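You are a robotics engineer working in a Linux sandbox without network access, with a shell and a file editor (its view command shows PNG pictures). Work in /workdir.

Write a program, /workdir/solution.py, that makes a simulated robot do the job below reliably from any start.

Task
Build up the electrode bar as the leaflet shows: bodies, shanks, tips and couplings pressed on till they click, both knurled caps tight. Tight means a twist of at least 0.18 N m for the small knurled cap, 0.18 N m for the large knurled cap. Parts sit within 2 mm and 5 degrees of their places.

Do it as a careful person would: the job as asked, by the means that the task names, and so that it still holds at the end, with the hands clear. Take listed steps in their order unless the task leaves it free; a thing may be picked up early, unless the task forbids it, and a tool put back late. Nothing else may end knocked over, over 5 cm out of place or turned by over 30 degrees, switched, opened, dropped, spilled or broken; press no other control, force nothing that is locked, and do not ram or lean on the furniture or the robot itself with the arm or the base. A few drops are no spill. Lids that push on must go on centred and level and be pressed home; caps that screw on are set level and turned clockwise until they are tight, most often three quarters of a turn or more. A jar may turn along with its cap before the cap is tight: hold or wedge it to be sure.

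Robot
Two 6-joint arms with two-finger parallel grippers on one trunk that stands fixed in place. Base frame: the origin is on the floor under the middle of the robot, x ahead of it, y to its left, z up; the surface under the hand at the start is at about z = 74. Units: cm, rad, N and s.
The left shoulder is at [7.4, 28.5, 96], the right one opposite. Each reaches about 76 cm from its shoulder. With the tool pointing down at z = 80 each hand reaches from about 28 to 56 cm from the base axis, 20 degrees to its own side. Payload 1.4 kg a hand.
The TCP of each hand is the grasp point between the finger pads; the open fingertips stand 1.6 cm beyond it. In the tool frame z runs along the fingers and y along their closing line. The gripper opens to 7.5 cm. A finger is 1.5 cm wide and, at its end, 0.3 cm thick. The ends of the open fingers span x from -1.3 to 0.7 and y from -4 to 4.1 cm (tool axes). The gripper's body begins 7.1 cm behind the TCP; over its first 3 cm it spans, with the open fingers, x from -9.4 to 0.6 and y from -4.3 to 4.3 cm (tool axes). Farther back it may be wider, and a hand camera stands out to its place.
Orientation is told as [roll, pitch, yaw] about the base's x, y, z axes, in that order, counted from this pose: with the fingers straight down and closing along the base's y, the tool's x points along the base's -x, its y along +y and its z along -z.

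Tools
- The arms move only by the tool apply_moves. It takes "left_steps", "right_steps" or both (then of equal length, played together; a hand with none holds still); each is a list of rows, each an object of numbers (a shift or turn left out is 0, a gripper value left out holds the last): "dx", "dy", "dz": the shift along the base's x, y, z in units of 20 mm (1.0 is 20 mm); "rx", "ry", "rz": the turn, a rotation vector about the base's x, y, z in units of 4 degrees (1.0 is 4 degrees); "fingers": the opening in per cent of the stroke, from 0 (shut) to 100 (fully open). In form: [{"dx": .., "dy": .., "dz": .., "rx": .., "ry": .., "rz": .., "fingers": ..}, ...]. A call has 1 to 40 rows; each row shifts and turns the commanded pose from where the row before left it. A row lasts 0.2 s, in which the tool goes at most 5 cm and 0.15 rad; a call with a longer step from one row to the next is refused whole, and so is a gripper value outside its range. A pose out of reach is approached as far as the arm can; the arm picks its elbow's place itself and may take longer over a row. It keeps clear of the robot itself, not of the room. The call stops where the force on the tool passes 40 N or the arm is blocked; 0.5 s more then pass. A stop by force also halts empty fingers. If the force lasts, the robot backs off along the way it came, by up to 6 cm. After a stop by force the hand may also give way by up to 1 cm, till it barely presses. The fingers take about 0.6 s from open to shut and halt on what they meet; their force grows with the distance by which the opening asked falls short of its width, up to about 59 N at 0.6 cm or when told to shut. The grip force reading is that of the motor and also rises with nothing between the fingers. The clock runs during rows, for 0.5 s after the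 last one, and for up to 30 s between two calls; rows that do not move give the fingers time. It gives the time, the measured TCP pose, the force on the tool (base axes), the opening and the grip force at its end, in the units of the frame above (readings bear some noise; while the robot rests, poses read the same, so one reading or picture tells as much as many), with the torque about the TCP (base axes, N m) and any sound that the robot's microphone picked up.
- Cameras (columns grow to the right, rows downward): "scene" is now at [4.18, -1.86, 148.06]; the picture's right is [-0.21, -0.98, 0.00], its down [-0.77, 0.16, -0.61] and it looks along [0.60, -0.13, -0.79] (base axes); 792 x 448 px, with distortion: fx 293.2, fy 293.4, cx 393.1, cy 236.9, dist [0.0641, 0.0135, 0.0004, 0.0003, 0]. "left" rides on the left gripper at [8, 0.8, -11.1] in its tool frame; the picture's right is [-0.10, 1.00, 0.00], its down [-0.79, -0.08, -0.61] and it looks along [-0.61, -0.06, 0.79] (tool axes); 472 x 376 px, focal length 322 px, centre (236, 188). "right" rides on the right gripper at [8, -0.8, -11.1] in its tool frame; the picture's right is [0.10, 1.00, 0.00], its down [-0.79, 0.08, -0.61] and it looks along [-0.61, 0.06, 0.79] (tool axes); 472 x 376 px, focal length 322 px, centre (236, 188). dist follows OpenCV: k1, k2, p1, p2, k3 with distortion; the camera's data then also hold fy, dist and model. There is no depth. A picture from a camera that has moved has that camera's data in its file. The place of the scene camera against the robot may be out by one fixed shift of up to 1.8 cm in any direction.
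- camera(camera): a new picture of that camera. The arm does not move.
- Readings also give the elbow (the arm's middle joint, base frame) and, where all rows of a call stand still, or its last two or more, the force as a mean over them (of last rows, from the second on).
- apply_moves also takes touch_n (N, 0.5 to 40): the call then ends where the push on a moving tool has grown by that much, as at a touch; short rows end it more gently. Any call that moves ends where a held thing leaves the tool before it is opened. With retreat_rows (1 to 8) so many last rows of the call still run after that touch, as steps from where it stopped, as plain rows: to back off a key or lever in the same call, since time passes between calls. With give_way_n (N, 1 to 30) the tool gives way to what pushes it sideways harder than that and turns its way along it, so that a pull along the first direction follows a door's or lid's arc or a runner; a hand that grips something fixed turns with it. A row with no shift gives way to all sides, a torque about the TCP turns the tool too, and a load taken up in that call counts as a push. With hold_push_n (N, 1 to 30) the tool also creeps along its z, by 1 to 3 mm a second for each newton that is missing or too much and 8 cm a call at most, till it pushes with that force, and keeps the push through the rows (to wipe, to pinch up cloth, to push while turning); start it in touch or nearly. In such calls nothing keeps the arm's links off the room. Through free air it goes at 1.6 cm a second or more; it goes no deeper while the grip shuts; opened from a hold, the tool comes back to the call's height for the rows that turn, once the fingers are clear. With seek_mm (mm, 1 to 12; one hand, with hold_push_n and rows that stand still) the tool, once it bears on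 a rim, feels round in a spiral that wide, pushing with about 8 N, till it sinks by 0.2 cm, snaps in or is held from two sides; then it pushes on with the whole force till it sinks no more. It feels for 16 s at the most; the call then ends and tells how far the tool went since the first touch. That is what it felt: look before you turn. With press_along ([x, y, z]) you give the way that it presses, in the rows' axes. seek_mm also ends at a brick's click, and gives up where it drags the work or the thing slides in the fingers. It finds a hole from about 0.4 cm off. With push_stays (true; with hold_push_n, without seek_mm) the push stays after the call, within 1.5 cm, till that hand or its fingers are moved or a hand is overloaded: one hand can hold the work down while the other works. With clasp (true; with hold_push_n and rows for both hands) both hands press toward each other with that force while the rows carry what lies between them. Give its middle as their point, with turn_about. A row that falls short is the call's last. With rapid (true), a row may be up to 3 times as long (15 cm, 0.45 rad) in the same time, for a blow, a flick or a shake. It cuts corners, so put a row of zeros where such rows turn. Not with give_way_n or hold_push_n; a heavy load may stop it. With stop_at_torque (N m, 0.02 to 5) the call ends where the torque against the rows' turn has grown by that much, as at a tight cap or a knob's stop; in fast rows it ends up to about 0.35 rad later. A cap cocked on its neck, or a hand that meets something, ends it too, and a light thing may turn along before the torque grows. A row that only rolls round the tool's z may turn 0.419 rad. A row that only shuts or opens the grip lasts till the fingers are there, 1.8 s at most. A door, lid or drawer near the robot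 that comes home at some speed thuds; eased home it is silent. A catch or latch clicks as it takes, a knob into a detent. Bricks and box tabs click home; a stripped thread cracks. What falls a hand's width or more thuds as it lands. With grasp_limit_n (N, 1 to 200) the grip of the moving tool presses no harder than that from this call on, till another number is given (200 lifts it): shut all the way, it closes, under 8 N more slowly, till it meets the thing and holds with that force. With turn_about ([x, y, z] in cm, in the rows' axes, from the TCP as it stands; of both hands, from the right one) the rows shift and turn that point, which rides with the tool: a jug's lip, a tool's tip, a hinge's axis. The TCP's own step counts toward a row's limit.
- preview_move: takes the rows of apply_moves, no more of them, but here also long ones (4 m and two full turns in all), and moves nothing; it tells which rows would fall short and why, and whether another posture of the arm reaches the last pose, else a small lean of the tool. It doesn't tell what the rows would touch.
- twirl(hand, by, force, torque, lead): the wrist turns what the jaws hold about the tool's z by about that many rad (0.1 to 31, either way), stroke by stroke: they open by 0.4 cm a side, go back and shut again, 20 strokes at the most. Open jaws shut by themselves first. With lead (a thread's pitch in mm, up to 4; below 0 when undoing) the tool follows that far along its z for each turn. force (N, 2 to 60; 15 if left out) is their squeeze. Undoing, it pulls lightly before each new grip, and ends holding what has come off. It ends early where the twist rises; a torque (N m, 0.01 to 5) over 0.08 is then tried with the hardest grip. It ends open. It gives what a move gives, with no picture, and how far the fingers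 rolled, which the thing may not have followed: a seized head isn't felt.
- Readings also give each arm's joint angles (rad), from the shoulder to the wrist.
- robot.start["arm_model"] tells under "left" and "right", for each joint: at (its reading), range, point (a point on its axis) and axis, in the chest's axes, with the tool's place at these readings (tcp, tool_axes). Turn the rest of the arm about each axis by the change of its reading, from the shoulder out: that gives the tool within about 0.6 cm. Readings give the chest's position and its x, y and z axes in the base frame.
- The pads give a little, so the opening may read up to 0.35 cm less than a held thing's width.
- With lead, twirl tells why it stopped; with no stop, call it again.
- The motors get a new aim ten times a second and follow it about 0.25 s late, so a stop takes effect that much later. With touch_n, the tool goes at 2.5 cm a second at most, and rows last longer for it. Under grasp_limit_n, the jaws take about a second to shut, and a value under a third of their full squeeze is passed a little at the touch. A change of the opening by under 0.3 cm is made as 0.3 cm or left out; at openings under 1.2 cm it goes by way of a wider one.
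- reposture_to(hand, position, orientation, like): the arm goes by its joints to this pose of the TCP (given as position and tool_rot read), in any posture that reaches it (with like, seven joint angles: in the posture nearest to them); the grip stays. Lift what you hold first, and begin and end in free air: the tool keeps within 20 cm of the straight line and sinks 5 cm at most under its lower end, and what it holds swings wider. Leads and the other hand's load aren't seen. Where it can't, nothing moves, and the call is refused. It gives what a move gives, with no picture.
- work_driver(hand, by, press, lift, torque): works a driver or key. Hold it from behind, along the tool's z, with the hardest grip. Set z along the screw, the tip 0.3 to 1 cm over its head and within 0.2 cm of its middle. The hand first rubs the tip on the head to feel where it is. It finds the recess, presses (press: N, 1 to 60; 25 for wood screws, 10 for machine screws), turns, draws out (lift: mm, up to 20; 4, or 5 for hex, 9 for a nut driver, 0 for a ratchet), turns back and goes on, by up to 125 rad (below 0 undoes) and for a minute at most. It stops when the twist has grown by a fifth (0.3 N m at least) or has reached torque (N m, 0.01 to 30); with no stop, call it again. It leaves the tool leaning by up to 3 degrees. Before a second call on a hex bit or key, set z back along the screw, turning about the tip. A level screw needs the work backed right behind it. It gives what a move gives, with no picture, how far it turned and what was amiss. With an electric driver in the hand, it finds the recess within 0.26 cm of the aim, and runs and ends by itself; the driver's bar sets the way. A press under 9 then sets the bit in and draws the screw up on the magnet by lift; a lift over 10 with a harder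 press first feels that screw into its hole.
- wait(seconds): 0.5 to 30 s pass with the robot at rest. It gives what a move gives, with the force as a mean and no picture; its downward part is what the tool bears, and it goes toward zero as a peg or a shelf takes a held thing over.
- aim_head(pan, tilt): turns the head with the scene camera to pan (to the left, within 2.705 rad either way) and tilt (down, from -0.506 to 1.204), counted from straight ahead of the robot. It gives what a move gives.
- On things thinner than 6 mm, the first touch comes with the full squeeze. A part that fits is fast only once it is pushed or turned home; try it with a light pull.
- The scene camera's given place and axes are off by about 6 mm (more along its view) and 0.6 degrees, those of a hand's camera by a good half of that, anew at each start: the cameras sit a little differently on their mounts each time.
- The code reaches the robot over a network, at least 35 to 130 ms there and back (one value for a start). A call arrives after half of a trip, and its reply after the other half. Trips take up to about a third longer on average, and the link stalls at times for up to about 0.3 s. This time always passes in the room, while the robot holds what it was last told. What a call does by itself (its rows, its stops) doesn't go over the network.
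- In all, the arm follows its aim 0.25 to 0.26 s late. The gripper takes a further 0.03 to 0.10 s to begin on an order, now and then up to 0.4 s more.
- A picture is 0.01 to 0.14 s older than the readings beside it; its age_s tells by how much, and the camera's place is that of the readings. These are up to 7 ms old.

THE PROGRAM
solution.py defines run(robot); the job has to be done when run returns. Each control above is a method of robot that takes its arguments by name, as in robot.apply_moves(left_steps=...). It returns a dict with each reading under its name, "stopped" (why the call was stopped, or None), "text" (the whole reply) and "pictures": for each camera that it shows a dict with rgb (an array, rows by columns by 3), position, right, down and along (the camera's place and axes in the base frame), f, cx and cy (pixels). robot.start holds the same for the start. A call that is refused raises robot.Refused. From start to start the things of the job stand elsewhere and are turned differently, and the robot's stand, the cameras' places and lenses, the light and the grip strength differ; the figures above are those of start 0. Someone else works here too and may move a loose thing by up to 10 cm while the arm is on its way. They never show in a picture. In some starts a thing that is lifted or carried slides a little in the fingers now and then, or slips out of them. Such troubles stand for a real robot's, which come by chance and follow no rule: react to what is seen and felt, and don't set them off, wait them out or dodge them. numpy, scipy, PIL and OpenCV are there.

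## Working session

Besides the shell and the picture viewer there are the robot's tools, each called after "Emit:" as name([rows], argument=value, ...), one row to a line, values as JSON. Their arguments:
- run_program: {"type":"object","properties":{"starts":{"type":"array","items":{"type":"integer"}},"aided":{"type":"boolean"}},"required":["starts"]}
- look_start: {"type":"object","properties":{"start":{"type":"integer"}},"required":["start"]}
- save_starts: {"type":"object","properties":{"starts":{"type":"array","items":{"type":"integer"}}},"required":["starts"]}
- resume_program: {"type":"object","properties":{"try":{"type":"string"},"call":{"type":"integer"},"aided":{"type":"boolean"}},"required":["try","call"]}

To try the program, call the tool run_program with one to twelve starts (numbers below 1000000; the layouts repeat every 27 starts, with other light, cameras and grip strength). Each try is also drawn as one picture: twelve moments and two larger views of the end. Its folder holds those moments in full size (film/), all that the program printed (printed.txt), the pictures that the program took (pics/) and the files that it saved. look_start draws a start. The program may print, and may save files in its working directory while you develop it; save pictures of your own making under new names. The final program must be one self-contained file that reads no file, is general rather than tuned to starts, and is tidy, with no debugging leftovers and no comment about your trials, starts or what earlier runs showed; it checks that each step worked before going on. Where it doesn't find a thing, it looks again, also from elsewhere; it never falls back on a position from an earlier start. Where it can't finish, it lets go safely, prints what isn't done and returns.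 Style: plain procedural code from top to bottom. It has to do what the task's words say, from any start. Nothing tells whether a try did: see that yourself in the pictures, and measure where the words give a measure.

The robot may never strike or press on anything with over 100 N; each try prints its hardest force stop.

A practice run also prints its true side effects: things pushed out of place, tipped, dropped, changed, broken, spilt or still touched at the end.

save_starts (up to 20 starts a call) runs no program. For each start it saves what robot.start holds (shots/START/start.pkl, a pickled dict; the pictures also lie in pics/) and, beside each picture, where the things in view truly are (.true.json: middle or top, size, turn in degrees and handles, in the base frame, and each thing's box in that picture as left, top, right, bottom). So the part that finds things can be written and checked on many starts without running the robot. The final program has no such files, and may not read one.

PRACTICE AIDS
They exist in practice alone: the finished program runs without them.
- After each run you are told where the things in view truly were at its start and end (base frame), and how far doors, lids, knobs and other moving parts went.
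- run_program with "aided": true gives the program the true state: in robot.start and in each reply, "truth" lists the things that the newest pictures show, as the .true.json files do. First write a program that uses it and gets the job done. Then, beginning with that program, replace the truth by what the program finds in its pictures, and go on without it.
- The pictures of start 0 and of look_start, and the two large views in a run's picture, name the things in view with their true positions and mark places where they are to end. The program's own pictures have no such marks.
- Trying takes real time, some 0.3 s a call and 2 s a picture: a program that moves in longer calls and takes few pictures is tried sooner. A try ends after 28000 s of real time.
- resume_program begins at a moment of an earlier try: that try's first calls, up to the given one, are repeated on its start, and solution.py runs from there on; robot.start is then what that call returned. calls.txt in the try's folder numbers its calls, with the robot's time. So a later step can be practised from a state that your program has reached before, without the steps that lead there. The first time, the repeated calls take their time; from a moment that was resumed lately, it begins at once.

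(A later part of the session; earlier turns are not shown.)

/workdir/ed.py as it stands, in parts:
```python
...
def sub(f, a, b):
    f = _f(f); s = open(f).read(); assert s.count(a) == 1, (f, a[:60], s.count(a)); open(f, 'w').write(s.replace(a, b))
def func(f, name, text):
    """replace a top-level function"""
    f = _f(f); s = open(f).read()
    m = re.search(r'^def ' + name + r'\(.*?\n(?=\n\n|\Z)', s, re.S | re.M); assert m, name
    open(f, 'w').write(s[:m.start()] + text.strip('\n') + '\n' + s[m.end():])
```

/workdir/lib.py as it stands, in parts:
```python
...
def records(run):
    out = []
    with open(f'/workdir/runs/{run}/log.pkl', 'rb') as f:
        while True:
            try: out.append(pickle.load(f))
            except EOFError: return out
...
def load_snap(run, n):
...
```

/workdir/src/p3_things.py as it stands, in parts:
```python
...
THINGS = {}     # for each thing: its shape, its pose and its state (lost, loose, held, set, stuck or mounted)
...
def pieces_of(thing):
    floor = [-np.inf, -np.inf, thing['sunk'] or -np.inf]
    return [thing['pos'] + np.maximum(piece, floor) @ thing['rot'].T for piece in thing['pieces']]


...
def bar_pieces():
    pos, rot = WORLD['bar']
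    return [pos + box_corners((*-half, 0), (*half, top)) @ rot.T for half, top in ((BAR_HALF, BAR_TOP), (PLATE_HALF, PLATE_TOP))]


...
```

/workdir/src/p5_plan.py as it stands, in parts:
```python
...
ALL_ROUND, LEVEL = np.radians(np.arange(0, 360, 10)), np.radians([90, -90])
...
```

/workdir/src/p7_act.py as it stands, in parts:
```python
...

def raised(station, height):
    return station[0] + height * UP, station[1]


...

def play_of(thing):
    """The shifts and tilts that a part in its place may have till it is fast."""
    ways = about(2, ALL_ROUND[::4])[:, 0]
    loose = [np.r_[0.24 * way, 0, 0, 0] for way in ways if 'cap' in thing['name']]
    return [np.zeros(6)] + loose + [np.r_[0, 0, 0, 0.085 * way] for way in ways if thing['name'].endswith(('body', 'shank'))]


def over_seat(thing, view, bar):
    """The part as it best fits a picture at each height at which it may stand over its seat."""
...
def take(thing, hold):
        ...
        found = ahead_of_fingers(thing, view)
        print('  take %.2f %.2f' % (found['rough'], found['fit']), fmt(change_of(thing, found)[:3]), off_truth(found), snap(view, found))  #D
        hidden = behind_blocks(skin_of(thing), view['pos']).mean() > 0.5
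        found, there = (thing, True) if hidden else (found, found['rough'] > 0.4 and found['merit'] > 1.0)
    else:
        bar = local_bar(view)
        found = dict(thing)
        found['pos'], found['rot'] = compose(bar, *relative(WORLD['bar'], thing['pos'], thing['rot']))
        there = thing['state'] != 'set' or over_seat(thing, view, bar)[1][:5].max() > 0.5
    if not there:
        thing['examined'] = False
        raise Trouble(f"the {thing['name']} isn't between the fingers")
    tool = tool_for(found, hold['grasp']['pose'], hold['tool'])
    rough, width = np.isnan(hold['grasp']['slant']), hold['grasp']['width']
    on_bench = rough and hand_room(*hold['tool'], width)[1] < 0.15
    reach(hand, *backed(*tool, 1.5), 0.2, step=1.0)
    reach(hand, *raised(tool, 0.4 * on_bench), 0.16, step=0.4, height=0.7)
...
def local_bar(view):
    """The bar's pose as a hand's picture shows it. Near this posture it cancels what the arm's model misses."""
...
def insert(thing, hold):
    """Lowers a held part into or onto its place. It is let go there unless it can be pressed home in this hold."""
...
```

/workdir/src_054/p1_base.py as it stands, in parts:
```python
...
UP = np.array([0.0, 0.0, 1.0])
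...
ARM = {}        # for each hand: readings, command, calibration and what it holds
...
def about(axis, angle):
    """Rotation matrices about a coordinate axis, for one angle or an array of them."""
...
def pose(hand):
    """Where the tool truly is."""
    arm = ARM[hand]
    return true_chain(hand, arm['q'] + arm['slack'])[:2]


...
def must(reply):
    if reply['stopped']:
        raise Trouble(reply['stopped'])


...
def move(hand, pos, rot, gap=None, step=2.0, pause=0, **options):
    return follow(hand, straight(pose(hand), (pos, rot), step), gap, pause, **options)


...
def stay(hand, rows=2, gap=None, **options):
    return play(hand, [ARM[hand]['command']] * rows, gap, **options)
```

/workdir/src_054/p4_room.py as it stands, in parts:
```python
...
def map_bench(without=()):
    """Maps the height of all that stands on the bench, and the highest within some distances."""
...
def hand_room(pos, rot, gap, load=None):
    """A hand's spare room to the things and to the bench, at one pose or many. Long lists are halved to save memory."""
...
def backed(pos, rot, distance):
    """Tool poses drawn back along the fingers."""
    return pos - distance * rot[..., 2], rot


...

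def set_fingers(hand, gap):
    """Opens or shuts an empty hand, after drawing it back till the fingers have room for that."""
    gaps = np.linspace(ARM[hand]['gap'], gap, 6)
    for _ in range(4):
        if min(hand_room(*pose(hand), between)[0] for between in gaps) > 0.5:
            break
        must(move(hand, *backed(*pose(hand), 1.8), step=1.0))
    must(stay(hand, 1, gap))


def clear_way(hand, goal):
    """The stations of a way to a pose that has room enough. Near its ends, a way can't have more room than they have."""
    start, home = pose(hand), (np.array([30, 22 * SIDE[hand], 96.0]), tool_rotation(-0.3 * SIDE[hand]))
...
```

View /workdir/tmp/m.png

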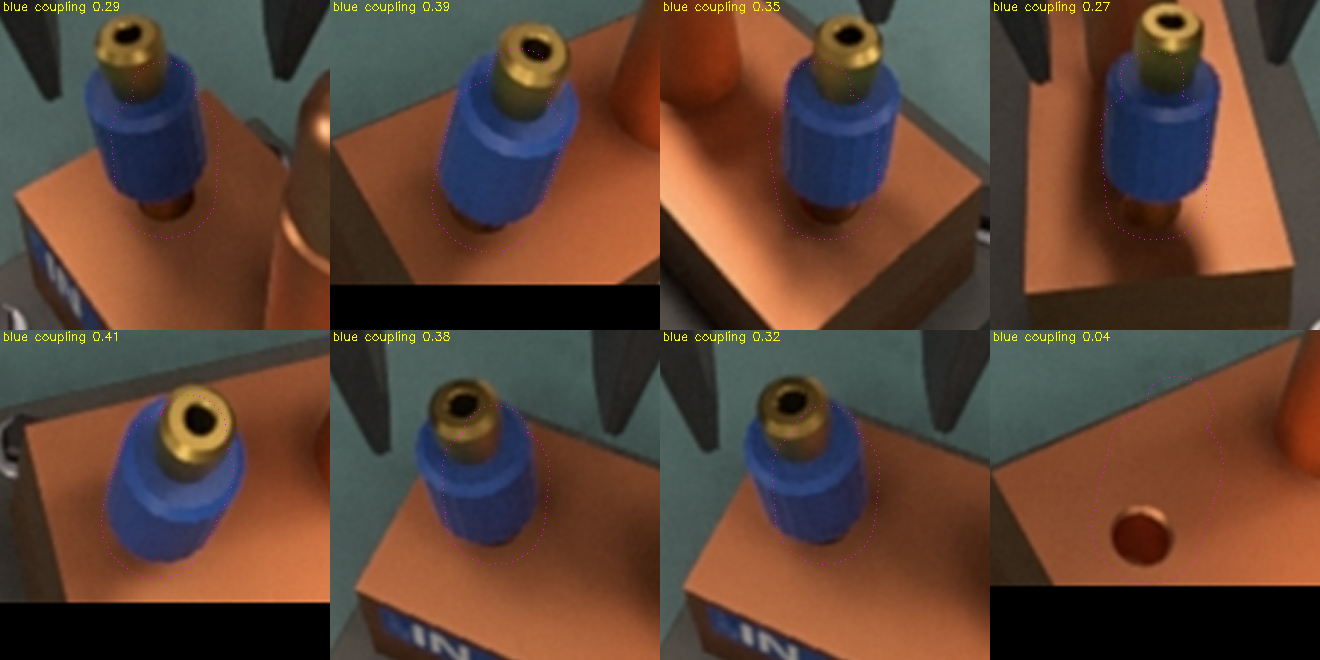

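```bash
cd /workdir && sed -n 1,60p src/p4*.py; for x in "312 927" "321 938" "322 1009" "313 99" "318 329"; do set -- $x; echo "-- $1"; grep -B4 -A4 "TROUBLE.* $2\$" runs/056_start$1/out.txt | cut -c1-150; done
```

```text
# ---------------------------------------------------------------------------------------------- room to move

MAP_CORNER, MAP_CELL, MAP_SIZE = np.array([10.0, -85.0]), 0.2, (450, 800)
MAP_RINGS = np.array([0, 0.2, 0.4, 0.6, 1.0, 1.4, 2.0])


def surface(piece, spacing):
    """Points spread over a convex piece."""
    shares = np.array([(i, j, 12 - i - j) for i in range(13) for j in range(13 - i)]) / 12
    points = np.vstack([piece, (shares @ piece[ConvexHull(piece).simplices]).reshape(-1, 3)])
    kept = []
    while len(points):
        kept.append(points[0])
        points = points[np.linalg.norm(points - points[0], axis=1) > 0.8 * spacing]
    return np.array(kept)


def hand_point_table():
    """Points on the shut hand: x, y, z, the side to which they open, and the room that they need."""
    rows = []
    for i, piece in enumerate(hand_pieces(0, True)):
        spacing, margin = (0.55, 0.12) if i < 2 else (1.2, 0.4) if i < 4 or i > 8 else (2.0, 0.7)
        rows += [(*point, (1 - 2 * (i % 2)) * (i < 6), margin) for point in surface(piece, spacing)]
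    return np.array(rows)


HAND_POINTS = hand_point_table()


def hand_points(gap):
    return HAND_POINTS[:, :3] + np.multiply.outer(gap, np.outer(HAND_POINTS[:, 3], [0, 0.5, 0])), HAND_POINTS[:, 4]


def carried(pos, rot, points):
    """Points given in a frame, for one pose of it or an array of poses."""
    return pos[..., None, :] + points @ np.swapaxes(rot, -1, -2)


def map_bench(without=()):
    """Maps the height of all that stands on the bench, and the highest within some distances."""
    heights = np.zeros(MAP_SIZE, np.float32)
    standing = [thing for thing in THINGS.values() if thing['state'] not in ('lost', 'held') and thing['name'] not in without]
    for piece in bar_pieces() + [piece for thing in standing for piece in pieces_of(dict(thing, sunk=0.0))]:
        cells = (piece[:, :2] - MAP_CORNER) / MAP_CELL
        low, high = np.clip([np.floor(cells.min(0)), np.ceil(cells.max(0)) + 1], 0, MAP_SIZE).astype(int)
        places = np.stack(np.meshgrid(*map(np.arange, low, high), indexing='ij'), -1) * MAP_CELL + MAP_CORNER
        sides, faces = ConvexHull(piece[:, :2]).equations, ConvexHull(piece).equations
        faces = faces[faces[:, 2] > 0.05]
        inside = (places @ sides[:, :2].T + sides[:, 2] < 0.05).all(-1)
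        top = ((places @ faces[:, :2].T + faces[:, 3]) / -faces[:, 2]).min(-1)
        window = heights[low[0]:high[0], low[1]:high[1]]
        window[:] = np.maximum(window, top * inside)
    WORLD['heights'] = np.stack([grown(heights, round(ring / MAP_CELL)) for ring in MAP_RINGS], -1)


def heights_at(points):
    index = np.clip(np.rint((points[..., :2] - MAP_CORNER) / MAP_CELL).astype(int), 0, np.array(MAP_SIZE) - 1)
    return index[..., 0], index[..., 1]
-- 312
== first tip t 1490.3
  examine (48.4 35.7 75.1) fit 0.97 seen 1.00 lead 1.00 T[-0.30 0.34 0.05 t0/0] #923
  plan 0.7 l s-25 l1.5 c0.2 yaw91 -> l s-25 l1.5 c0.6 yaw90 
  take 0.00 0.00 (0.00 -0.01 -0.00) T[-6.30 0.23 0.05 t0/0] #927
  TROUBLE the first tip isn't between the fingers 927
  review lost first tip T[-6.30 0.24 0.05 t0/0] #931
  examine (48.4 35.7 75.1) fit 0.00 seen 1.00 lead 1.00 T[-6.30 0.24 0.05 t0/0] #931
  examine (55.5 40.9 75.1) fit 0.99 seen 1.00 lead 1.00 T[-0.34 0.34 0.04 t0/0] #934
  plan 0.7 l s-25 l1.5 c0.2 yaw120 -> l s-25 l1.5 c0.6 yaw90 
-- 321
  peck 0.98 (0.00 0.00) from (0.04 -0.06 1.46) to (0.00 -0.10 0.37) F (-0.70 1.60 7.60)
  in (0.00 -0.10 0.37) F (-0.70 1.60 7.60)
  left T[-0.22 -0.02 -0.68 t0/12]
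  over (0.49 0.46 0.41 0.38 0.31 0.21) 1.00 (0.01 0.01 -0.00) T[-0.22 -0.02 -0.68 t0/12] #938
  TROUBLE the first tip isn't between the fingers 938
  over (0.49 0.50 0.43 0.38 0.36 0.26) 1.00 (0.02 0.01 -0.00) T[-0.22 -0.02 -0.68 t0/12] #939
  over (0.67 0.58 0.59 0.64 0.67 0.29) 1.00 (0.03 0.07 0.00) T[-0.22 -0.02 -0.68 t0/12] #943
  over (0.49 0.28 0.54 0.78 0.68 0.30) 1.00 (-0.01 0.07 -0.00) T[-0.22 -0.02 -0.68 t0/12] #946
  over (0.62 0.62 0.48 0.54 0.53 0.52) 1.00 (-0.00 -0.02 -0.01) T[-0.22 -0.02 -0.68 t0/12] #950
-- 322
== red coupling t 1698.4
  examine (57.6 16.4 75.0) fit 0.96 seen 1.00 lead 0.18 T[-0.06 0.12 -0.01 t90/90] #1005
  plan 6.9 l s-68 l2.2 c0.7 yaw-62 -> l s-68 l2.2 c0.5 yaw-30 (39.0 -6.00 75.0)
  take 0.00 0.08 (0.06 -0.02 0.02) T[-4.79 2.11 0.01 t90/90] #1009
  TROUBLE the red coupling isn't between the fingers 1009
  review lost red coupling T[-4.86 2.12 -0.01 t90/90] #1013
  examine (57.6 16.4 75.0) fit 0.00 seen 1.00 lead 0.00 T[-4.86 2.12 -0.01 t90/90] #1013
  examine (62.5 14.4 75.0) fit 0.99 seen 1.00 lead 0.22 T[0.02 0.12 -0.02 t90/90] #1016
  plan 7.1 l s-55 l2.2 c0.7 yaw-28 -> l s-55 l2.2 c0.7 yaw-30 (39.0 -6.00 75.0)
-- 313
  #88 down err (-0.24 -0.13 0.10) 0.6deg gap 2.53
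  examine (35.7 -18.0 75.3) fit 0.99 seen 1.00 lead 0.47 T[-0.05 0.01 -0.02 t90/90] #95
  plan 2.7 r s-40 l3.3 c1.5 yaw90 -> r s-40 l3.3 c1.3 yaw110 
  take 0.00 0.27 (0.03 0.03 -0.03) T[-0.02 0.04 -0.05 t90/90] #99
  TROUBLE the small body isn't between the fingers 99
  examine (35.8 -18.2 75.3) fit 0.95 seen 1.00 lead 0.46 T[-0.03 -0.15 -0.02 t90/90] #103
  plan 5.4 r s90 l1.8 c0.0 yaw-90 -> r s90 l1.8 c0.1 yaw120 (39.0 -21.0 75.3)
  take 0.96 0.98 (-0.07 0.14 0.07) T[-0.10 -0.01 0.05 t90/90] #107
  #111 shut 2.56 err (-0.02 -0.01 -0.05) 0.1deg gap 2.53
-- 318
  examine (39.7 -37.4 75.4) fit 0.99 seen 1.00 lead 1.00 T[-0.03 -0.27 0.01 t0/0] #319
  plan 0.6 r s30 l2.0 c0.3 yaw72 -> r s30 l2.0 c0.3 yaw0 
  take 1.00 1.00 (0.17 -0.03 0.11) T[0.14 -0.30 0.12 t0/0] #323
  #326 shut 2.54 err (-0.16 0.08 -0.17) 0.1deg gap 0.0
  TROUBLE the fingers didn't close on the small cap 329
  examine (44.3 -33.8 75.4) fit 1.00 seen 1.00 lead 0.51 T[0.09 -0.22 -0.00 t0/0] #336
  plan 0.6 r s30 l2.0 c0.3 yaw-93 -> r s30 l2.0 c0.3 yaw0 
  take 1.00 1.00 (-0.02 0.04 0.04) T[0.07 -0.17 0.04 t0/0] #340
  #344 shut 2.54 err (-0.10 0.02 -0.04) 0.1deg gap 2.47
```

```bash
cd /workdir && cat > tmp/e5.py <<'EOF'
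import sys; sys.path.insert(0,'/workdir')
from ed import *
func('p7','play_of','''def play_of(thing):
    """The shifts and tilts that a part in its place may have till it is fast."""
    shift, tilt = PLAY.get(thing['name'].split()[-1], (0, 0))
    return [np.zeros(6)] + [np.r_[shift * way, tilt * way] for way in about(2, ALL_ROUND[::4])[:, 0] if shift or tilt]
''')
sub('p7','''def raised(station, height):''','''PLAY = dict(body=(0, 0.085), shank=(0, 0.085), coupling=(0, 0.11), tip=(0, 0.19), cap=(0.24, 0))


def raised(station, height):''')
sub('p4','''    """Maps the height of all that stands on the bench, and the highest within some distances."""
''','''    """Maps the height of all that stands on the bench, and the highest within some distances. A part just set may be high."""
''')
sub('p4','''    for piece in bar_pieces() + [piece for thing in standing for piece in pieces_of(dict(thing, sunk=0.0))]:
''','''    standing += [dict(thing, pos=thing['pos'] + 1.2 * UP) for thing in standing if thing['state'] == 'set']
    for piece in bar_pieces() + [piece for thing in standing for piece in pieces_of(dict(thing, sunk=0.0))]:
''')
func('p4','set_fingers','''def set_fingers(hand, gap):
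    """Opens or shuts an empty hand, after drawing it back till the fingers have room for that and catch nothing."""
    gaps = np.linspace(ARM[hand]['gap'], gap, 6)
    for _ in range(4):
        if min(hand_room(*pose(hand), between)[0] for between in gaps) > 0.5:
            must(stay(hand, 1, gap))
            if ARM[hand]['gap'] < gap + 0.35:
                return
            must(stay(hand, 1, gaps[0]))
        must(move(hand, *backed(*pose(hand), 1.8), step=1.0))
    must(stay(hand, 1, gap))
''')
EOF
python3 tmp/e5.py && ./build.sh dev_x1.py && grep -n "def stay" -A14 src/p1_base.py && cat > tmp/t5.py <<'EOF'
import sys,time,re,glob,io,contextlib; sys.path.insert(0,'/workdir')
from lib import *
import lib
lib.snap=lambda *a,**k:''
for run,ns in (('056_start316',(886,887,891,894,897,901,902,906,909,916,921,925,929,934,938,942,1024,1027,1030,1180,1183)),('056_start321',(938,939,943,946,950))):
    for n in ns:
        view,f=load_snap(run,n)
        with contextlib.redirect_stdout(io.StringIO()):
            bar=local_bar(view); best,fit=over_seat(THINGS[f['name']],view,bar)
        print(run,n,fit.round(2))
view,f=load_snap('056_start316',917); map_bench()
print([hand_room(*pose('left'),g)[0].round(2) for g in np.linspace(3.3,0,6)])
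# gaps reached by plain opening / shutting calls
d=[]
for run in ('056_start312','056_start319','056_start320'):
    for name,args,rep in [r[:3] for r in records(run)[1:]]:
        if name=='apply_moves':
            for h in ('left','right'):
                rows=args.get(h+'_steps')
                if rows and len(rows)==1 and 'fingers' in rows[0] and not any(rows[0].get(k) for k in ('dx','dy','dz')):
                    d.append((rows[0]['fingers']*0.075,rep[h+'_finger_gap']))
d=np.array(d); print(len(d)); e=d[:,1]-d[:,0]; print(np.percentile(e[d[:,0]>0],[0,5,50,95,100])); print(np.unique(d[d[:,0]==0,1].round(1),return_counts=True))
EOF
python3 tmp/t5.py
```

```text
2581 solution.py
264:def stay(hand, rows=2, gap=None, **options):
265-    return play(hand, [ARM[hand]['command']] * rows, gap, **options)
056_start316 886 [0.36 0.34 0.43 0.43 0.74 0.8  0.77]
056_start316 887 [0.38 0.34 0.45 0.45 0.74 0.78 0.79]
056_start316 891 [0.45 0.4  0.51 0.71 0.68 0.74 0.31]
056_start316 894 [0.3  0.35 0.34 0.52 0.64 0.84 0.62]
056_start316 897 [0.28 0.26 0.29 0.36 0.44 0.67 0.23]
056_start316 901 [0.38 0.23 0.32 0.33 0.5  0.66 0.49]
056_start316 902 [0.36 0.29 0.3  0.39 0.5  0.63 0.62]
056_start316 906 [0.49 0.43 0.49 0.59 0.71 0.78 0.24]
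056_start316 909 [0.46 0.49 0.35 0.54 0.66 0.8  0.71]
056_start316 916 [0.3  0.4  0.39 0.47 0.63 0.69 0.77]
056_start316 921 [0.09 0.07 0.11 0.23 0.16 0.17 0.13]
056_start316 925 [0.23 0.17 0.26 0.28 0.27 0.22 0.23]
056_start316 929 [0.   0.08 0.15 0.07 0.03 0.08 0.11]
056_start316 934 [0.06 0.07 0.1  0.22 0.18 0.2  0.09]
056_start316 938 [0.19 0.18 0.18 0.22 0.23 0.23 0.31]
056_start316 942 [0.04 0.04 0.05 0.15 0.03 0.04 0.05]
056_start316 1024 [0.15 0.11 0.21 0.16 0.2  0.25 0.22]
056_start316 1027 [0.19 0.25 0.25 0.19 0.24 0.27 0.28]
056_start316 1030 [0.11 0.13 0.14 0.27 0.18 0.2  0.2 ]
056_start316 1180 [0.16 0.31 0.31 0.21 0.23 0.28 0.31]
056_start316 1183 [0.33 0.35 0.24 0.31 0.18 0.27 0.35]
056_start321 938 [0.55 0.52 0.45 0.64 0.49 0.24]
056_start321 939 [0.51 0.49 0.46 0.64 0.5  0.29]
056_start321 943 [0.66 0.55 0.62 0.68 0.82 0.81]
056_start321 946 [0.54 0.38 0.55 0.77 0.68 0.43]
056_start321 950 [0.63 0.62 0.56 0.68 0.86 0.85]
[np.float64(0.68), np.float64(0.38), np.float64(0.18), np.float64(-0.15), np.float64(-0.18), np.float64(-0.18)]
440
[-0.05 -0.04  0.    0.05  0.17]
(array([0. , 0.4, 0.5, 0.6, 0.8, 0.9, 1.2, 1.3, 1.6, 1.7, 1.8, 1.9, 2.1, 2.5, 3.2, 3.3, 3.5, 4.7]), array([54,  1,  3,  6,  2,  1,  1,  2,  1,  3,  9, 15, 18, 43,  6, 39,  1,  1]))
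```

```bash
cd /workdir && sed -i "s/over_seat(thing, view, bar)\[1\]\[:5\].max() > 0.5/over_seat(thing, view, bar)[1][:6].max() > 0.5/" src/p7_act.py && ./build.sh dev_x1.py && awk '/== short shank/{f=1} /== first tip/{f=0} f{print}' runs/056_start322/out.txt | grep -v "peck\|press" | cut -c1-170 | head -30; python3 tmp/endstat.py 056 | tail -14 | cut -c1-170; grep -h -B7 "TROUBLE the red coupling didn't" runs/056_start321/out.txt | cut -c1-190
```

```text
2581 solution.py
== short shank t 1294.2
  examine (55.6 34.1 75.1) fit 0.99 seen 1.00 lead 0.32 T[-0.05 0.29 -0.03 t90/90] #764
  examine (55.6 34.1 75.1) fit 0.96 seen 1.00 lead 0.24 T[-0.00 0.33 -0.03 t90/90] #767
  bred rate_grips left cost 1.1 reach 0.87 room 0.68 depth 0.94 width 5.6 (93.5 -1.62 -2.69) (2.90 -0.04 0.84)
  plan 22.5 l snan l2.9 c1.1 yaw93 -> l s0 l4.5 cinf yaw0 
  take 0.81 0.70 (0.01 0.11 -0.06) T[0.01 0.44 -0.09 t90/90] #771
  #773 over err (-0.02 0.04 0.50) 0.1deg gap 6.45
  #774 down err (-0.25 0.02 0.00) 0.5deg gap 6.45
  #775 shut 5.61 err (-0.24 0.02 -0.01) 0.5deg gap 5.62
  held 0.71 (0.27 0.04 -0.29) 0.7deg T[0.17 0.29 0.25 t90/90] #777 
  plan inf l s0 l4.5 cinf yaw93 -> l s0 l4.5 cinf yaw0 
  TROUBLE there is no way to bring the short shank to its place 777
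  held 0.81 (0.07 0.12 -0.11) -0.1deg T[0.09 0.23 0.40 t90/90] #779 
  held 0.85 (-0.01 0.08 0.00) 0.4deg T[-0.23 0.37 0.13 t90/90] #783 
  #785 down err (0.22 -0.12 0.14) 1.1deg gap 5.61
  examine (60.8 2.17 75.1) fit 0.93 seen 1.00 lead 0.33 T[0.05 -0.03 -0.03 t90/90] #792
  bred rate_grips left cost 0.8 reach 0.92 room 0.80 depth 0.67 width 5.6 (-60.6 44.9 -0.11) (3.06 0.09 0.27)
  bred rate_grips right cost 2.3 reach 1.00 room 0.68 depth 0.60 width 3.5 (66.6 48.5 2.03) (3.16 -0.15 0.60)
  plan 9.4 l snan l3.1 c0.8 yaw-60 -> l s0 l4.5 cinf yaw0 
  take 0.99 0.92 (-0.20 0.31 0.14) T[-0.15 0.27 0.11 t90/90] #796
  #800 shut 5.56 err (0.02 0.03 -0.09) 0.1deg gap 5.59
  held 0.87 (0.01 0.03 -0.27) 0.4deg T[-0.14 0.29 0.17 t90/90] #802 
  plan 6.6 l sinf l0.0 c0.6 yaw-60 -> l sinf l0.0 c0.8 yaw-60 (42.0 -24.0 75.1)
  held 0.85 (0.04 -0.01 -0.07) 0.4deg T[-0.21 0.22 0.23 t90/90] #806 
  #808 down err (0.12 -0.18 0.16) 0.7deg gap 5.59
  examine (42.5 -24.5 75.1) fit 0.97 seen 1.00 lead 0.30 T[0.19 -0.03 -0.03 t90/90] #816
  plan 2.5 r s-48 l3.5 c1.6 yaw30 -> r s-48 l3.5 c0.9 yaw-90 
  take 1.00 0.89 (-0.22 -0.03 0.06) T[-0.04 -0.06 0.03 t90/90] #820
  #824 shut 2.14 err (-0.16 0.05 -0.05) 0.3deg gap 2.07
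  held 0.81 (-0.03 -0.01 0.02) -0.9deg T[-0.11 -0.10 0.09 t91/90] #826 
056_start312 [] []
056_start313 [('tip', 2)] []
056_start314 [] []
056_start315 [] []
056_start317 [] []
056_start318 [] []
056_start319 [] []
056_start320 [('tip', 3), ('tip', 2)] []
056_start321 [] []
056_start322 [] []
056_start323 [] []
  press 19 (1.00 0.50 17.9) (0.03 -0.07 -0.01) moved (-0.13 -0.10 -0.57)
  press 23 (-0.90 -0.60 20.4) (0.10 -0.05 -0.03) moved (-0.15 -0.11 -0.79)
  press 27 (-1.10 -0.70 23.3) (0.17 -0.07 0.01) moved (-0.26 -0.16 -0.95)
  press 30 (0.90 0.80 27.8) (0.17 -0.04 0.01) moved (-0.38 -0.19 -1.05)
   !! #1153 t=1889.7 apply_moves {} ['stopped in row 5 (right hand): the arm was blocked (hand on something outside); the commanded pose is now the measured one']
  press 33 (4.40 2.30 2.60) (0.07 0.15 -0.02) moved (-0.04 0.02 -0.48)
  left T[-0.17 -0.02 -0.20 t0/1]
  TROUBLE the red coupling didn't click 1157
```

Emit:
run_program(starts=[324,325,326,327,328,329,330,331,332,333,334,335], aided=true)

```text
start 324: the program ran to its end; ended at 1781 s after 1048 calls; force stops 1, the hardest at 40 N; side effects: none; picture: runs/057_start324/film.png
truly, at the start (base frame, cm): long water tube middle [37.7, 14.8, 78.5], turned -85.0 degrees; small insulating bush middle [61.5, -5.6, 75.4], turned 77.0 degrees; small ceramic pin middle [39.1, -44.7, 76.1], turned -174.0 degrees; large insulating bush middle [32.2, -34.3, 75.4], turned 87.0 degrees; large ceramic pin middle [55.6, -10.3, 76.1], turned -76.0 degrees; long copper shank middle [52.4, -0.3, 75.9], turned -21.0 degrees; domed welding tip middle [61.6, -12.0, 75.1], turned -58.0 degrees; short copper shank middle [33.1, -7.4, 75.1], turned -151.0 degrees; domed welding tip middle [34.0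, 2.7, 75.1], turned 167.0 degrees; small electrode body middle [48.9, -31.8, 75.3], turned -104.0 degrees; small knurled cap middle [58.8, -25.6, 75.4], turned 68.0 degrees; large electrode body middle [34.1, -19.4, 75.7], turned 45.0 degrees; large knurled cap middle [36.6, -29.0, 75.4], turned -97.0 degrees; blue water coupling middle [40.9, 28.0, 75.0], turned -164.0 degrees; red water coupling middle [57.6, -17.3, 75.0], turned 178.0 degrees; black shank holder middle [44.0, 12.5, 75.4], turned -85.0 degrees
truly, at the end (base frame, cm): long copper shank middle [48.0, -1.8, 80.4], turned 174.0 degrees; domed welding tip middle [48.0, -1.8, 84.3], turned -107.0 degrees; short copper shank middle [48.0, -20.2, 79.4], turned -105.0 degrees; domed welding tip middle [48.0, -20.2, 82.3], turned 154.0 degrees; small electrode body middle [48.0, -7.8, 78.8], turned -88.0 degrees; small knurled cap middle [48.0, -7.8, 81.7], turned -100.0 degrees; large electrode body middle [48.0, -14.2, 78.8], turned 166.0 degrees; large knurled cap middle [48.0, -14.2, 81.7], turned -148.0 degrees; blue water coupling middle [48.0, 2.8, 79.2], turned 37.0 degrees; red water coupling middle [48.0, -24.8, 79.2], turned -142.0 degrees; white stem holder middle [54.0, -39.0, 75.3], turned -90.0 degrees

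start 325: the program ran to its end; ended at 1812 s after 1106 calls; force stops 0; side effects: none; picture: runs/057_start325/film.png
truly, at the start (base frame, cm): long water tube middle [44.2, 20.0, 78.5], turned -82.0 degrees; short water tube middle [50.1, 20.9, 77.5], turned -82.0 degrees; small insulating bush middle [33.6, 13.2, 75.4], turned 108.0 degrees; small ceramic pin middle [40.8, -41.1, 76.1], turned -112.0 degrees; large insulating bush middle [57.5, -0.9, 75.4], turned -105.0 degrees; large ceramic pin middle [42.3, -48.1, 76.1], turned -52.0 degrees; long copper shank middle [42.5, 10.1, 75.1], turned -36.0 degrees; domed welding tip middle [70.0, 11.4, 75.1], turned 151.0 degrees; short copper shank middle [52.4, 28.4, 75.1], turned -18.0 degrees; domed welding tip middle [32.8, 6.7, 75.1], turned -144.0 degrees; small knurled cap middle [35.3, -28.3, 75.4], turned 118.0 degrees; large electrode body middle [58.9, -25.3, 75.7], turned -128.0 degrees; large knurled cap middle [42.3, -30.9, 75.4], turned -171.0 degrees; blue water coupling middle [32.7, -1.3, 75.0], turned -33.0 degrees; red water coupling middle [39.8, 4.5, 75.0], turned -177.0 degrees; white stem holder middle [54.0, -39.0, 75.3], turned -90.0 degrees
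truly, at the end (base frame, cm): long copper shank middle [48.0, -1.8, 80.4], turned 45.0 degrees; domed welding tip middle [48.0, -1.8, 84.3], turned 166.0 degrees; short copper shank middle [48.0, -20.2, 79.4], turned -99.0 degrees; domed welding tip middle [48.0, -20.2, 82.3], turned 107.0 degrees; small electrode body middle [48.0, -7.8, 78.8], turned -137.0 degrees; small knurled cap middle [48.0, -7.8, 81.7], turned 157.0 degrees; large electrode body middle [48.0, -14.2, 78.8], turned -164.0 degrees; large knurled cap middle [48.0, -14.2, 81.7], turned -6.0 degrees; blue water coupling middle [48.0, 2.8, 79.2], turned 145.0 degrees; red water coupling middle [48.0, -24.8, 79.2], turned -144.0 degrees; white stem holder middle [54.0, -39.0, 75.3], turned -90.0 degrees

start 326: the program ran to its end; ended at 1776 s after 1078 calls; force stops 0; side effects: none; picture: runs/057_start326/film.png
truly, at the start (base frame, cm): long water tube middle [48.1, 16.2, 78.5], turned -92.0 degrees; short water tube middle [54.1, 16.0, 77.5], turned -92.0 degrees; small insulating bush middle [56.8, 3.5, 75.4], turned -40.0 degrees; small ceramic pin middle [39.1, -18.4, 76.1], turned -145.0 degrees; large insulating bush middle [37.7, -4.8, 75.4], turned 48.0 degrees; large ceramic pin middle [61.9, -30.7, 76.1], turned -117.0 degrees; long copper shank middle [56.7, -4.0, 75.1], turned 29.0 degrees; domed welding tip middle [53.8, 23.3, 75.1], turned -149.0 degrees; short copper shank middle [61.7, -17.3, 75.1], turned 27.0 degrees; domed welding tip middle [39.3, 7.6, 75.1], turned -15.0 degrees; small electrode body middle [55.3, -26.6, 75.3], turned 131.0 degrees; small knurled cap middle [49.6, -53.6, 75.4], turned -73.0 degrees; large electrode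 body middle [31.0, -25.2, 75.7], turned 18.0 degrees; large knurled cap middle [56.7, -19.5, 75.4], turned -57.0 degrees; blue water coupling middle [38.4, 19.5, 75.0], turned 23.0 degrees; red water coupling middle [50.7, 7.0, 75.0], turned 89.0 degrees
truly, at the end (base frame, cm): large ceramic pin middle [48.0, -14.2, 82.5], turned -133.0 degrees; long copper shank middle [48.0, -1.8, 80.4], turned 98.0 degrees; domed welding tip middle [48.0, -1.8, 84.4], turned -88.0 degrees; short copper shank middle [48.0, -20.2, 79.4], turned -89.0 degrees; domed welding tip middle [48.0, -20.2, 82.3], turned 53.0 degrees; small electrode body middle [48.0, -7.8, 78.8], turned 91.0 degrees; small knurled cap middle [48.0, -7.8, 81.7], turned -35.0 degrees; large electrode body middle [48.0, -14.2, 78.8], turned 167.0 degrees; large knurled cap middle [48.0, -14.2, 81.7], turned -96.0 degrees; blue water coupling middle [48.0, 2.8, 79.2], turned 146.0 degrees; red water coupling middle [48.0, -24.8, 79.2], turned -54.0 degrees; white stem holder middle [54.0, -39.0, 75.3], turned -90.0 degrees

start 327: the program ran to its end; ended at 1715 s after 1021 calls; force stops 2, the hardest at 40 N; side effects: none; picture: runs/057_start327/film.png
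truly, at the start (base frame, cm): long water tube middle [36.1, 18.9, 78.5], turned -103.0 degrees; small insulating bush middle [57.0, -28.3, 75.4], turned -35.0 degrees; small ceramic pin middle [59.9, -22.5, 76.1], turned 0.0 degrees; large insulating bush middle [62.9, -16.1, 75.4], turned 136.0 degrees; large ceramic pin middle [68.6, -32.0, 76.1], turned -53.0 degrees; long copper shank middle [53.3, 29.2, 75.1], turned -56.0 degrees; domed welding tip middle [64.4, -9.9, 75.1], turned 137.0 degrees; short copper shank middle [32.4, -14.5, 75.1], turned -117.0 degrees; domed welding tip middle [38.0, -18.8, 75.1], turned 40.0 degrees; small electrode body middle [55.6, -6.1, 75.3], turned -60.0 degrees; small knurled cap middle [33.5, 0.1, 75.4], turned -55.0 degrees; large electrode body middle [32.7, -19.6, 75.7], turned 101.0 degrees; large knurled cap middle [38.3, -51.7, 75.4], turned 98.0 degrees; blue water coupling middle [39.7, -9.1, 75.0], turned 99.0 degrees; red water coupling middle [56.0, -16.5, 75.0], turned -149.0 degrees; black shank holder middle [41.3, 14.8, 75.4], turned -103.0 degrees
truly, at the end (base frame, cm): large ceramic pin middle [48.0, -14.2, 82.5], turned -51.0 degrees; long copper shank middle [48.0, -1.8, 80.4], turned 145.0 degrees; domed welding tip middle [48.0, -1.8, 84.3], turned 111.0 degrees; short copper shank middle [48.0, -20.2, 79.4], turned -75.0 degrees; domed welding tip middle [48.0, -20.2, 82.3], turned 34.0 degrees; small electrode body middle [48.0, -7.8, 78.8], turned -168.0 degrees; small knurled cap middle [48.0, -7.8, 81.7], turned -156.0 degrees; large electrode body middle [48.0, -14.2, 78.8], turned -154.0 degrees; large knurled cap middle [48.0, -14.2, 81.7], turned 46.0 degrees; blue water coupling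 middle [48.0, 2.8, 79.2], turned 140.0 degrees; red water coupling middle [48.0, -24.8, 79.2], turned -146.0 degrees; white stem holder middle [54.0, -39.0, 75.3], turned -90.0 degrees

start 328: the program ran to its end; ended at 1617 s after 969 calls; force stops 0; side effects: none; picture: runs/057_start328/film.png
truly, at the start (base frame, cm): long water tube middle [43.0, 27.6, 78.5], turned -89.0 degrees; short water tube middle [49.0, 27.7, 77.5], turned -89.0 degrees; small insulating bush middle [38.9, -34.6, 75.4], turned -122.0 degrees; small ceramic pin middle [69.5, -22.9, 76.1], turned 94.0 degrees; large insulating bush middle [63.0, -16.5, 75.4], turned -33.0 degrees; large ceramic pin middle [38.0, -27.2, 76.1], turned -10.0 degrees; long copper shank middle [36.6, 24.7, 75.1], turned 28.0 degrees; domed welding tip middle [32.7, 25.6, 75.1], turned 13.0 degrees; short copper shank middle [55.3, 9.8, 75.1], turned -98.0 degrees; domed welding tip middle [36.9, -3.0, 75.1], turned 135.0 degrees; small electrode body middle [45.9, -40.5, 75.3], turned -56.0 degrees; small knurled cap middle [58.7, 4.9, 75.4], turned 150.0 degrees; large electrode body middle [64.6, -34.5, 75.7], turned -54.0 degrees; large knurled cap middle [38.3, -14.6, 75.4], turned -143.0 degrees; blue water coupling middle [32.3, 10.3, 75.0], turned -125.0 degrees; red water coupling middle [52.4, 8.3, 75.8], turned -35.0 degrees
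truly, at the end (base frame, cm): large ceramic pin middle [48.0, -4.2, 82.5], turned 128.0 degrees; long copper shank middle [48.0, 8.2, 80.4], turned -172.0 degrees; domed welding tip middle [48.0, -10.2, 82.3], turned -103.0 degrees; short copper shank middle [48.0, -10.2, 79.4], turned -150.0 degrees; domed welding tip middle [48.0, 8.2, 84.4], turned -142.0 degrees; small electrode body middle [48.0, 2.2, 78.8], turned 83.0 degrees; small knurled cap middle [48.0, 2.2, 81.7], turned 143.0 degrees; large electrode body middle [48.0, -4.2, 78.8], turned 152.0 degrees; large knurled cap middle [48.0, -4.2, 81.7], turned -164.0 degrees; blue water coupling middle [48.0, 12.8, 79.2], turned 80.0 degrees; red water coupling middle [48.0, -14.8, 79.2], turned -90.0 degrees; black shank holder middle [49.0, 24.9, 75.4], turned -89.0 degrees

start 329: the program ran to its end; ended at 1730 s after 1003 calls; force stops 0; side effects: none; picture: runs/057_start329/film.png
truly, at the start (base frame, cm): long water tube middle [42.6, 36.9, 78.5], turned -84.0 degrees; small insulating bush middle [36.2, 14.0, 75.4], turned 178.0 degrees; small ceramic pin middle [57.4, 4.3, 76.1], turned 132.0 degrees; large insulating bush middle [36.0, -3.9, 75.4], turned -167.0 degrees; long copper shank middle [60.9, 4.7, 75.1], turned -104.0 degrees; domed welding tip middle [35.3, 6.4, 75.1], turned -150.0 degrees; short copper shank middle [62.9, 37.9, 75.1], turned 166.0 degrees; domed welding tip middle [33.5, 28.4, 75.1], turned -76.0 degrees; small electrode body middle [44.2, -26.2, 75.3], turned 102.0 degrees; small knurled cap middle [62.4, -6.9, 75.4], turned -81.0 degrees; large electrode body middle [48.0, -11.9, 75.7], turned -83.0 degrees; large knurled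 cap middle [64.2, -19.2, 75.4], turned -32.0 degrees; blue water coupling middle [55.5, 9.0, 75.0], turned 106.0 degrees; red water coupling middle [55.2, 28.3, 75.0], turned -30.0 degrees; black shank holder middle [48.8, 34.8, 75.4], turned -84.0 degrees; white stem holder middle [54.0, -19.2, 75.3], turned -88.0 degrees
truly, at the end (base frame, cm): large ceramic pin middle [48.0, 5.8, 82.5], turned 77.0 degrees; long copper shank middle [48.0, 18.2, 80.4], turned -29.0 degrees; domed welding tip middle [48.0, 18.2, 84.3], turned -87.0 degrees; short copper shank middle [48.0, -0.2, 79.4], turned -54.0 degrees; domed welding tip middle [48.0, -0.2, 82.3], turned 44.0 degrees; small electrode body middle [48.0, 12.2, 78.8], turned 178.0 degrees; small knurled cap middle [48.0, 12.2, 81.7], turned -100.0 degrees; large electrode body middle [48.0, 5.8, 78.8], turned 119.0 degrees; large knurled cap middle [48.0, 5.8, 81.7], turned -5.0 degrees; blue water coupling middle [48.0, 22.8, 79.2], turned 65.0 degrees; red water coupling middle [48.0, -4.8, 79.2], turned -104.0 degrees; black shank holder middle [48.8, 34.8, 75.4], turned -84.0 degrees

start 330: the program ran to its end; ended at 1769 s after 1071 calls; force stops 0; side effects: none; picture: runs/057_start330/film.png
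truly, at the start (base frame, cm): long water tube middle [43.1, 19.1, 78.5], turned -93.0 degrees; small insulating bush middle [37.0, -30.9, 75.4], turned -128.0 degrees; small ceramic pin middle [52.1, -16.3, 76.9], turned -106.0 degrees; large insulating bush middle [35.1, -1.1, 75.4], turned -165.0 degrees; large ceramic pin middle [42.8, -38.4, 76.1], turned 180.0 degrees; long copper shank middle [37.7, -7.7, 75.1], turned 171.0 degrees; domed welding tip middle [58.3, 6.1, 75.1], turned -120.0 degrees; short copper shank middle [49.1, 27.9, 75.1], turned 104.0 degrees; domed welding tip middle [30.2, -0.5, 75.1], turned -133.0 degrees; small electrode body middle [62.0, -49.4, 75.3], turned 142.0 degrees; small knurled cap middle [43.3, -29.5, 75.4], turned -80.0 degrees; large electrode body middle [36.5, -22.6, 75.7], turned -112.0 degrees; large knurled cap middle [38.0, -36.0, 75.4], turned 36.0 degrees; blue water coupling middle [35.4, 21.7, 75.0], turned 178.0 degrees; red water coupling middle [56.9, -6.6, 75.0], turned -135.0 degrees; black shank holder middle [48.9, 15.9, 75.4], turned -93.0 degrees
truly, at the end (base frame, cm): large ceramic pin middle [48.0, -14.2, 82.5], turned 178.0 degrees; long copper shank middle [48.0, -1.8, 80.4], turned 143.0 degrees; domed welding tip middle [48.0, -1.8, 84.4], turned -122.0 degrees; short copper shank middle [48.0, -20.2, 79.4], turned -128.0 degrees; domed welding tip middle [48.0, -20.2, 82.4], turned 155.0 degrees; small electrode body middle [48.0, -7.8, 78.8], turned -160.0 degrees; small knurled cap middle [48.0, -7.8, 81.7], turned 78.0 degrees; large electrode body middle [48.0, -14.2, 78.8], turned -152.0 degrees; large knurled cap middle [48.0, -14.2, 81.7], turned 95.0 degrees; blue water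 coupling middle [48.0, 2.8, 79.2], turned 144.0 degrees; red water coupling middle [48.0, -24.8, 79.2], turned -145.0 degrees; white stem holder middle [54.0, -39.0, 75.3], turned -90.0 degrees

start 331: the program ran to its end; ended at 1862 s after 1107 calls; force stops 0; side effects: none; picture: runs/057_start331/film.png
truly, at the start (base frame, cm): small insulating bush middle [58.4, -17.8, 75.4], turned 75.0 degrees; small ceramic pin middle [54.3, -30.4, 77.1], turned 95.0 degrees; large insulating bush middle [47.2, -26.6, 75.4], turned 92.0 degrees; large ceramic pin middle [64.8, 7.5, 76.1], turned -39.0 degrees; long copper shank middle [42.9, 41.1, 75.1], turned 103.0 degrees; domed welding tip middle [46.9, 30.4, 75.1], turned 24.0 degrees; short copper shank middle [74.2, 35.9, 75.1], turned -1.0 degrees; domed welding tip middle [37.7, 9.2, 75.1], turned -7.0 degrees; small electrode body middle [53.5, -22.4, 75.3], turned 1.0 degrees; small knurled cap middle [39.8, 14.3, 75.4], turned 36.0 degrees; large electrode body middle [59.0, 6.6, 75.7], turned -77.0 degrees; large knurled cap middle [39.6, 1.4, 75.4], turned -134.0 degrees; blue water coupling middle [39.2, 25.6, 75.0], turned -140.0 degrees; red water coupling middle [45.8, 17.4, 75.0], turned -118.0 degrees; black shank holder middle [61.2, 36.0, 75.4], turned -102.0 degrees; white stem holder middle [60.2, -28.1, 75.3], turned -72.0 degrees
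truly, at the end (base frame, cm): large ceramic pin middle [53.0, 0.8, 82.5], turned -19.0 degrees; long copper shank middle [53.0, 13.2, 80.4], turned -176.0 degrees; domed welding tip middle [53.0, -5.2, 82.3], turned -127.0 degrees; short copper shank middle [53.0, -5.2, 79.4], turned 146.0 degrees; domed welding tip middle [53.0, 13.2, 84.4], turned 104.0 degrees; small electrode body middle [53.0, 7.2, 78.8], turned 150.0 degrees; small knurled cap middle [53.0, 7.2, 81.7], turned -3.0 degrees; large electrode body middle [53.0, 0.8, 78.8], turned -158.0 degrees; large knurled cap middle [53.0, 0.8, 81.7], turned -106.0 degrees; blue water coupling middle [53.0, 17.8, 79.2], turned 123.0 degrees; red water coupling middle [53.0, -9.8, 79.2], turned -169.0 degrees

start 332: the program ran to its end; ended at 1766 s after 1082 calls; force stops 0; side effects: none; picture: runs/057_start332/film.png
truly, at the start (base frame, cm): long water tube middle [52.0, 28.9, 78.5], turned -104.0 degrees; small insulating bush middle [41.5, -32.4, 75.4], turned 26.0 degrees; small ceramic pin middle [49.0, -9.8, 76.9], turned -66.0 degrees; large insulating bush middle [55.8, -25.2, 75.4], turned 24.0 degrees; large ceramic pin middle [66.0, -17.5, 76.1], turned -155.0 degrees; long copper shank middle [46.4, 9.4, 75.1], turned -79.0 degrees; short copper shank middle [34.6, 1.6, 75.1], turned -103.0 degrees; domed welding tip middle [41.6, -16.1, 75.1], turned 174.0 degrees; small electrode body middle [49.5, -31.5, 75.3], turned -78.0 degrees; small knurled cap middle [36.5, -15.5, 75.4], turned -171.0 degrees; large electrode body middle [35.3, -29.6, 75.7], turned -83.0 degrees; large knurled cap middle [56.9, -44.0, 75.4], turned 8.0 degrees; blue water coupling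 middle [42.1, 28.3, 75.0], turned 134.0 degrees; red water coupling middle [65.5, -8.6, 75.0], turned -130.0 degrees; black shank holder middle [57.1, 24.7, 75.4], turned -104.0 degrees; white stem holder middle [59.0, -34.0, 75.3], turned -90.0 degrees
truly, at the end (base frame, cm): small ceramic pin middle [53.0, -2.8, 82.5], turned -73.0 degrees; large ceramic pin middle [53.0, -9.2, 82.5], turned -149.0 degrees; long copper shank middle [53.0, 3.2, 80.4], turned 127.0 degrees; domed welding tip middle [53.0, -15.2, 82.3], turned -129.0 degrees; short copper shank middle [53.0, -15.2, 79.4], turned 166.0 degrees; domed welding tip middle [53.0, 3.2, 84.4], turned -144.0 degrees; small electrode body middle [53.0, -2.8, 78.8], turned 140.0 degrees; small knurled cap middle [53.0, -2.8, 81.7], turned -100.0 degrees; large electrode body middle [53.0, -9.2, 78.8], turned -104.0 degrees; large knurled cap middle [53.0, -9.2, 81.7], turned 21.0 degrees; blue water coupling middle [53.0, 7.8, 79.2], turned 146.0 degrees; red water coupling middle [53.0, -19.8, 79.2], turned -167.0 degrees

start 333: the program ran to its end; ended at 1725 s after 995 calls; force stops 0; side effects: none; picture: runs/057_start333/film.png
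truly, at the start (base frame, cm): small insulating bush middle [61.9, 13.3, 75.4], turned -124.0 degrees; small ceramic pin middle [36.9, 11.9, 76.1], turned -131.0 degrees; long copper shank middle [43.3, 14.4, 75.1], turned -97.0 degrees; domed welding tip middle [67.0, 18.9, 75.1], turned -113.0 degrees; short copper shank middle [67.8, 1.9, 75.1], turned 17.0 degrees; domed welding tip middle [43.2, 5.8, 75.1], turned -158.0 degrees; small electrode body middle [40.1, -29.4, 75.3], turned -112.0 degrees; small knurled cap middle [62.6, -8.6, 75.4], turned 103.0 degrees; large electrode body middle [44.2, -21.9, 75.7], turned 66.0 degrees; large knurled cap middle [42.2, -10.1, 75.4], turned -169.0 degrees; blue water coupling middle [40.9, 33.3, 75.0], turned -12.0 degrees; red water coupling middle [61.9, 6.9, 75.0], turned 103.0 degrees; black shank holder middle [59.2, 35.1, 75.4], turned -98.0 degrees; white stem holder middle [59.0, -24.0, 75.3], turned -90.0 degrees
truly, at the end (base frame, cm): large ceramic pin middle [53.0, 0.8, 82.5], turned -164.0 degrees; long copper shank middle [53.0, 13.2, 80.4], turned 172.0 degrees; domed welding tip middle [53.0, 13.2, 84.3], turned -95.0 degrees; short copper shank middle [53.0, -5.2, 79.4], turned 25.0 degrees; domed welding tip middle [53.0, -5.2, 82.3], turned -148.0 degrees; small electrode body middle [53.0, 7.2, 78.8], turned 91.0 degrees; small knurled cap middle [53.0, 7.2, 81.7], turned 102.0 degrees; large electrode body middle [53.0, 0.8, 78.8], turned 179.0 degrees; large knurled cap middle [53.0, 0.8, 81.7], turned 149.0 degrees; blue water coupling middle [53.0, 17.8, 79.2], turned 91.0 degrees; red water coupling middle [53.0, -9.8, 79.2], turned -90.0 degrees

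start 334: the program ran to its end; ended at 1810 s after 1087 calls; force stops 0; side effects: none; picture: runs/057_start334/film.png
truly, at the start (base frame, cm): small insulating bush middle [44.3, -34.2, 75.4], turned 7.0 degrees; small ceramic pin middle [64.4, -15.7, 76.1], turned 10.0 degrees; large insulating bush middle [37.0, 20.3, 75.4], turned -167.0 degrees; large ceramic pin middle [54.7, -40.4, 76.1], turned -40.0 degrees; long copper shank middle [37.4, 1.4, 75.1], turned -122.0 degrees; domed welding tip middle [46.4, 28.0, 75.1], turned 49.0 degrees; short copper shank middle [54.3, 3.5, 75.4], turned 51.0 degrees; domed welding tip middle [39.4, 39.1, 75.1], turned 67.0 degrees; small electrode body middle [37.5, -26.0, 75.3], turned -141.0 degrees; small knurled cap middle [65.8, -34.0, 75.4], turned 132.0 degrees; large electrode body middle [34.1, -31.6, 75.7], turned 162.0 degrees; large knurled cap middle [61.3, -11.2, 75.4], turned -171.0 degrees; blue water coupling middle [38.2, 26.9, 75.0], turned 120.0 degrees; red water coupling middle [61.9, 7.6, 75.0], turned 79.0 degrees; white stem holder middle [54.0, -29.0, 75.3], turned -90.0 degrees; black shank holder middle [59.1, 28.3, 75.4], turned -92.0 degrees
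truly, at the end (base frame, cm): long copper shank middle [48.0, 8.2, 80.4], turned 161.0 degrees; domed welding tip middle [48.0, 8.2, 84.3], turned -112.0 degrees; short copper shank middle [48.0, -10.2, 79.4], turned -84.0 degrees; domed welding tip middle [48.0, -10.2, 82.3], turned 48.0 degrees; small electrode body middle [48.0, 2.2, 78.8], turned 49.0 degrees; small knurled cap middle [48.0, 2.2, 81.7], turned 112.0 degrees; large electrode body middle [48.0, -4.2, 78.8], turned 166.0 degrees; large knurled cap middle [48.0, -4.2, 81.7], turned 176.0 degrees; blue water coupling middle [48.0, 12.7, 79.2], turned 136.0 degrees; red water coupling middle [48.0, -14.8, 79.2], turned -70.0 degrees

start 335: the program ran to its end; ended at 1693 s after 1012 calls; force stops 1, the hardest at 40 N; side effects: none; picture: runs/057_start335/film.png
truly, at the start (base frame, cm): long water tube middle [44.5, 17.8, 78.5], turned -87.0 degrees; short water tube middle [50.5, 18.1, 77.5], turned -87.0 degrees; small insulating bush middle [35.3, 17.4, 75.4], turned -140.0 degrees; small ceramic pin middle [61.2, -13.3, 76.1], turned 168.0 degrees; large insulating bush middle [39.2, 4.6, 75.4], turned 94.0 degrees; large ceramic pin middle [32.9, -40.0, 76.1], turned 89.0 degrees; long copper shank middle [35.0, -2.1, 75.1], turned 104.0 degrees; domed welding tip middle [55.9, -3.6, 75.1], turned 167.0 degrees; short copper shank middle [58.1, 3.2, 75.1], turned -127.0 degrees; domed welding tip middle [33.9, 13.0, 75.1], turned -68.0 degrees; small electrode body middle [36.3, -26.1, 75.3], turned -101.0 degrees; small knurled cap middle [52.7, -52.5, 75.4], turned 65.0 degrees; large electrode body middle [55.8, -11.3, 75.7], turned 100.0 degrees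; large knurled cap middle [40.0, -39.0, 75.4], turned -162.0 degrees; blue water coupling middle [45.6, 26.1, 75.0], turned -101.0 degrees; red water coupling middle [40.1, -11.3, 75.0], turned -33.0 degrees
truly, at the end (base frame, cm): long copper shank middle [48.0, -1.8, 80.4], turned 71.0 degrees; domed welding tip middle [48.0, -1.8, 84.3], turned 157.0 degrees; short copper shank middle [48.0, -20.2, 79.4], turned -56.0 degrees; domed welding tip middle [48.0, -20.2, 82.4], turned -26.0 degrees; small electrode body middle [48.0, -7.8, 78.8], turned -180.0 degrees; small knurled cap middle [48.0, -7.8, 81.7], turned 61.0 degrees; large electrode body middle [48.0, -14.2, 78.8], turned -90.0 degrees; large knurled cap middle [48.0, -14.2, 81.7], turned -158.0 degrees; blue water coupling middle [48.0, 2.8, 79.2], turned 71.0 degrees; red water coupling middle [48.0, -24.8, 79.2], turned -109.0 degrees; white stem holder middle [54.0, -39.0, 75.3], turned -90.0 degrees
```

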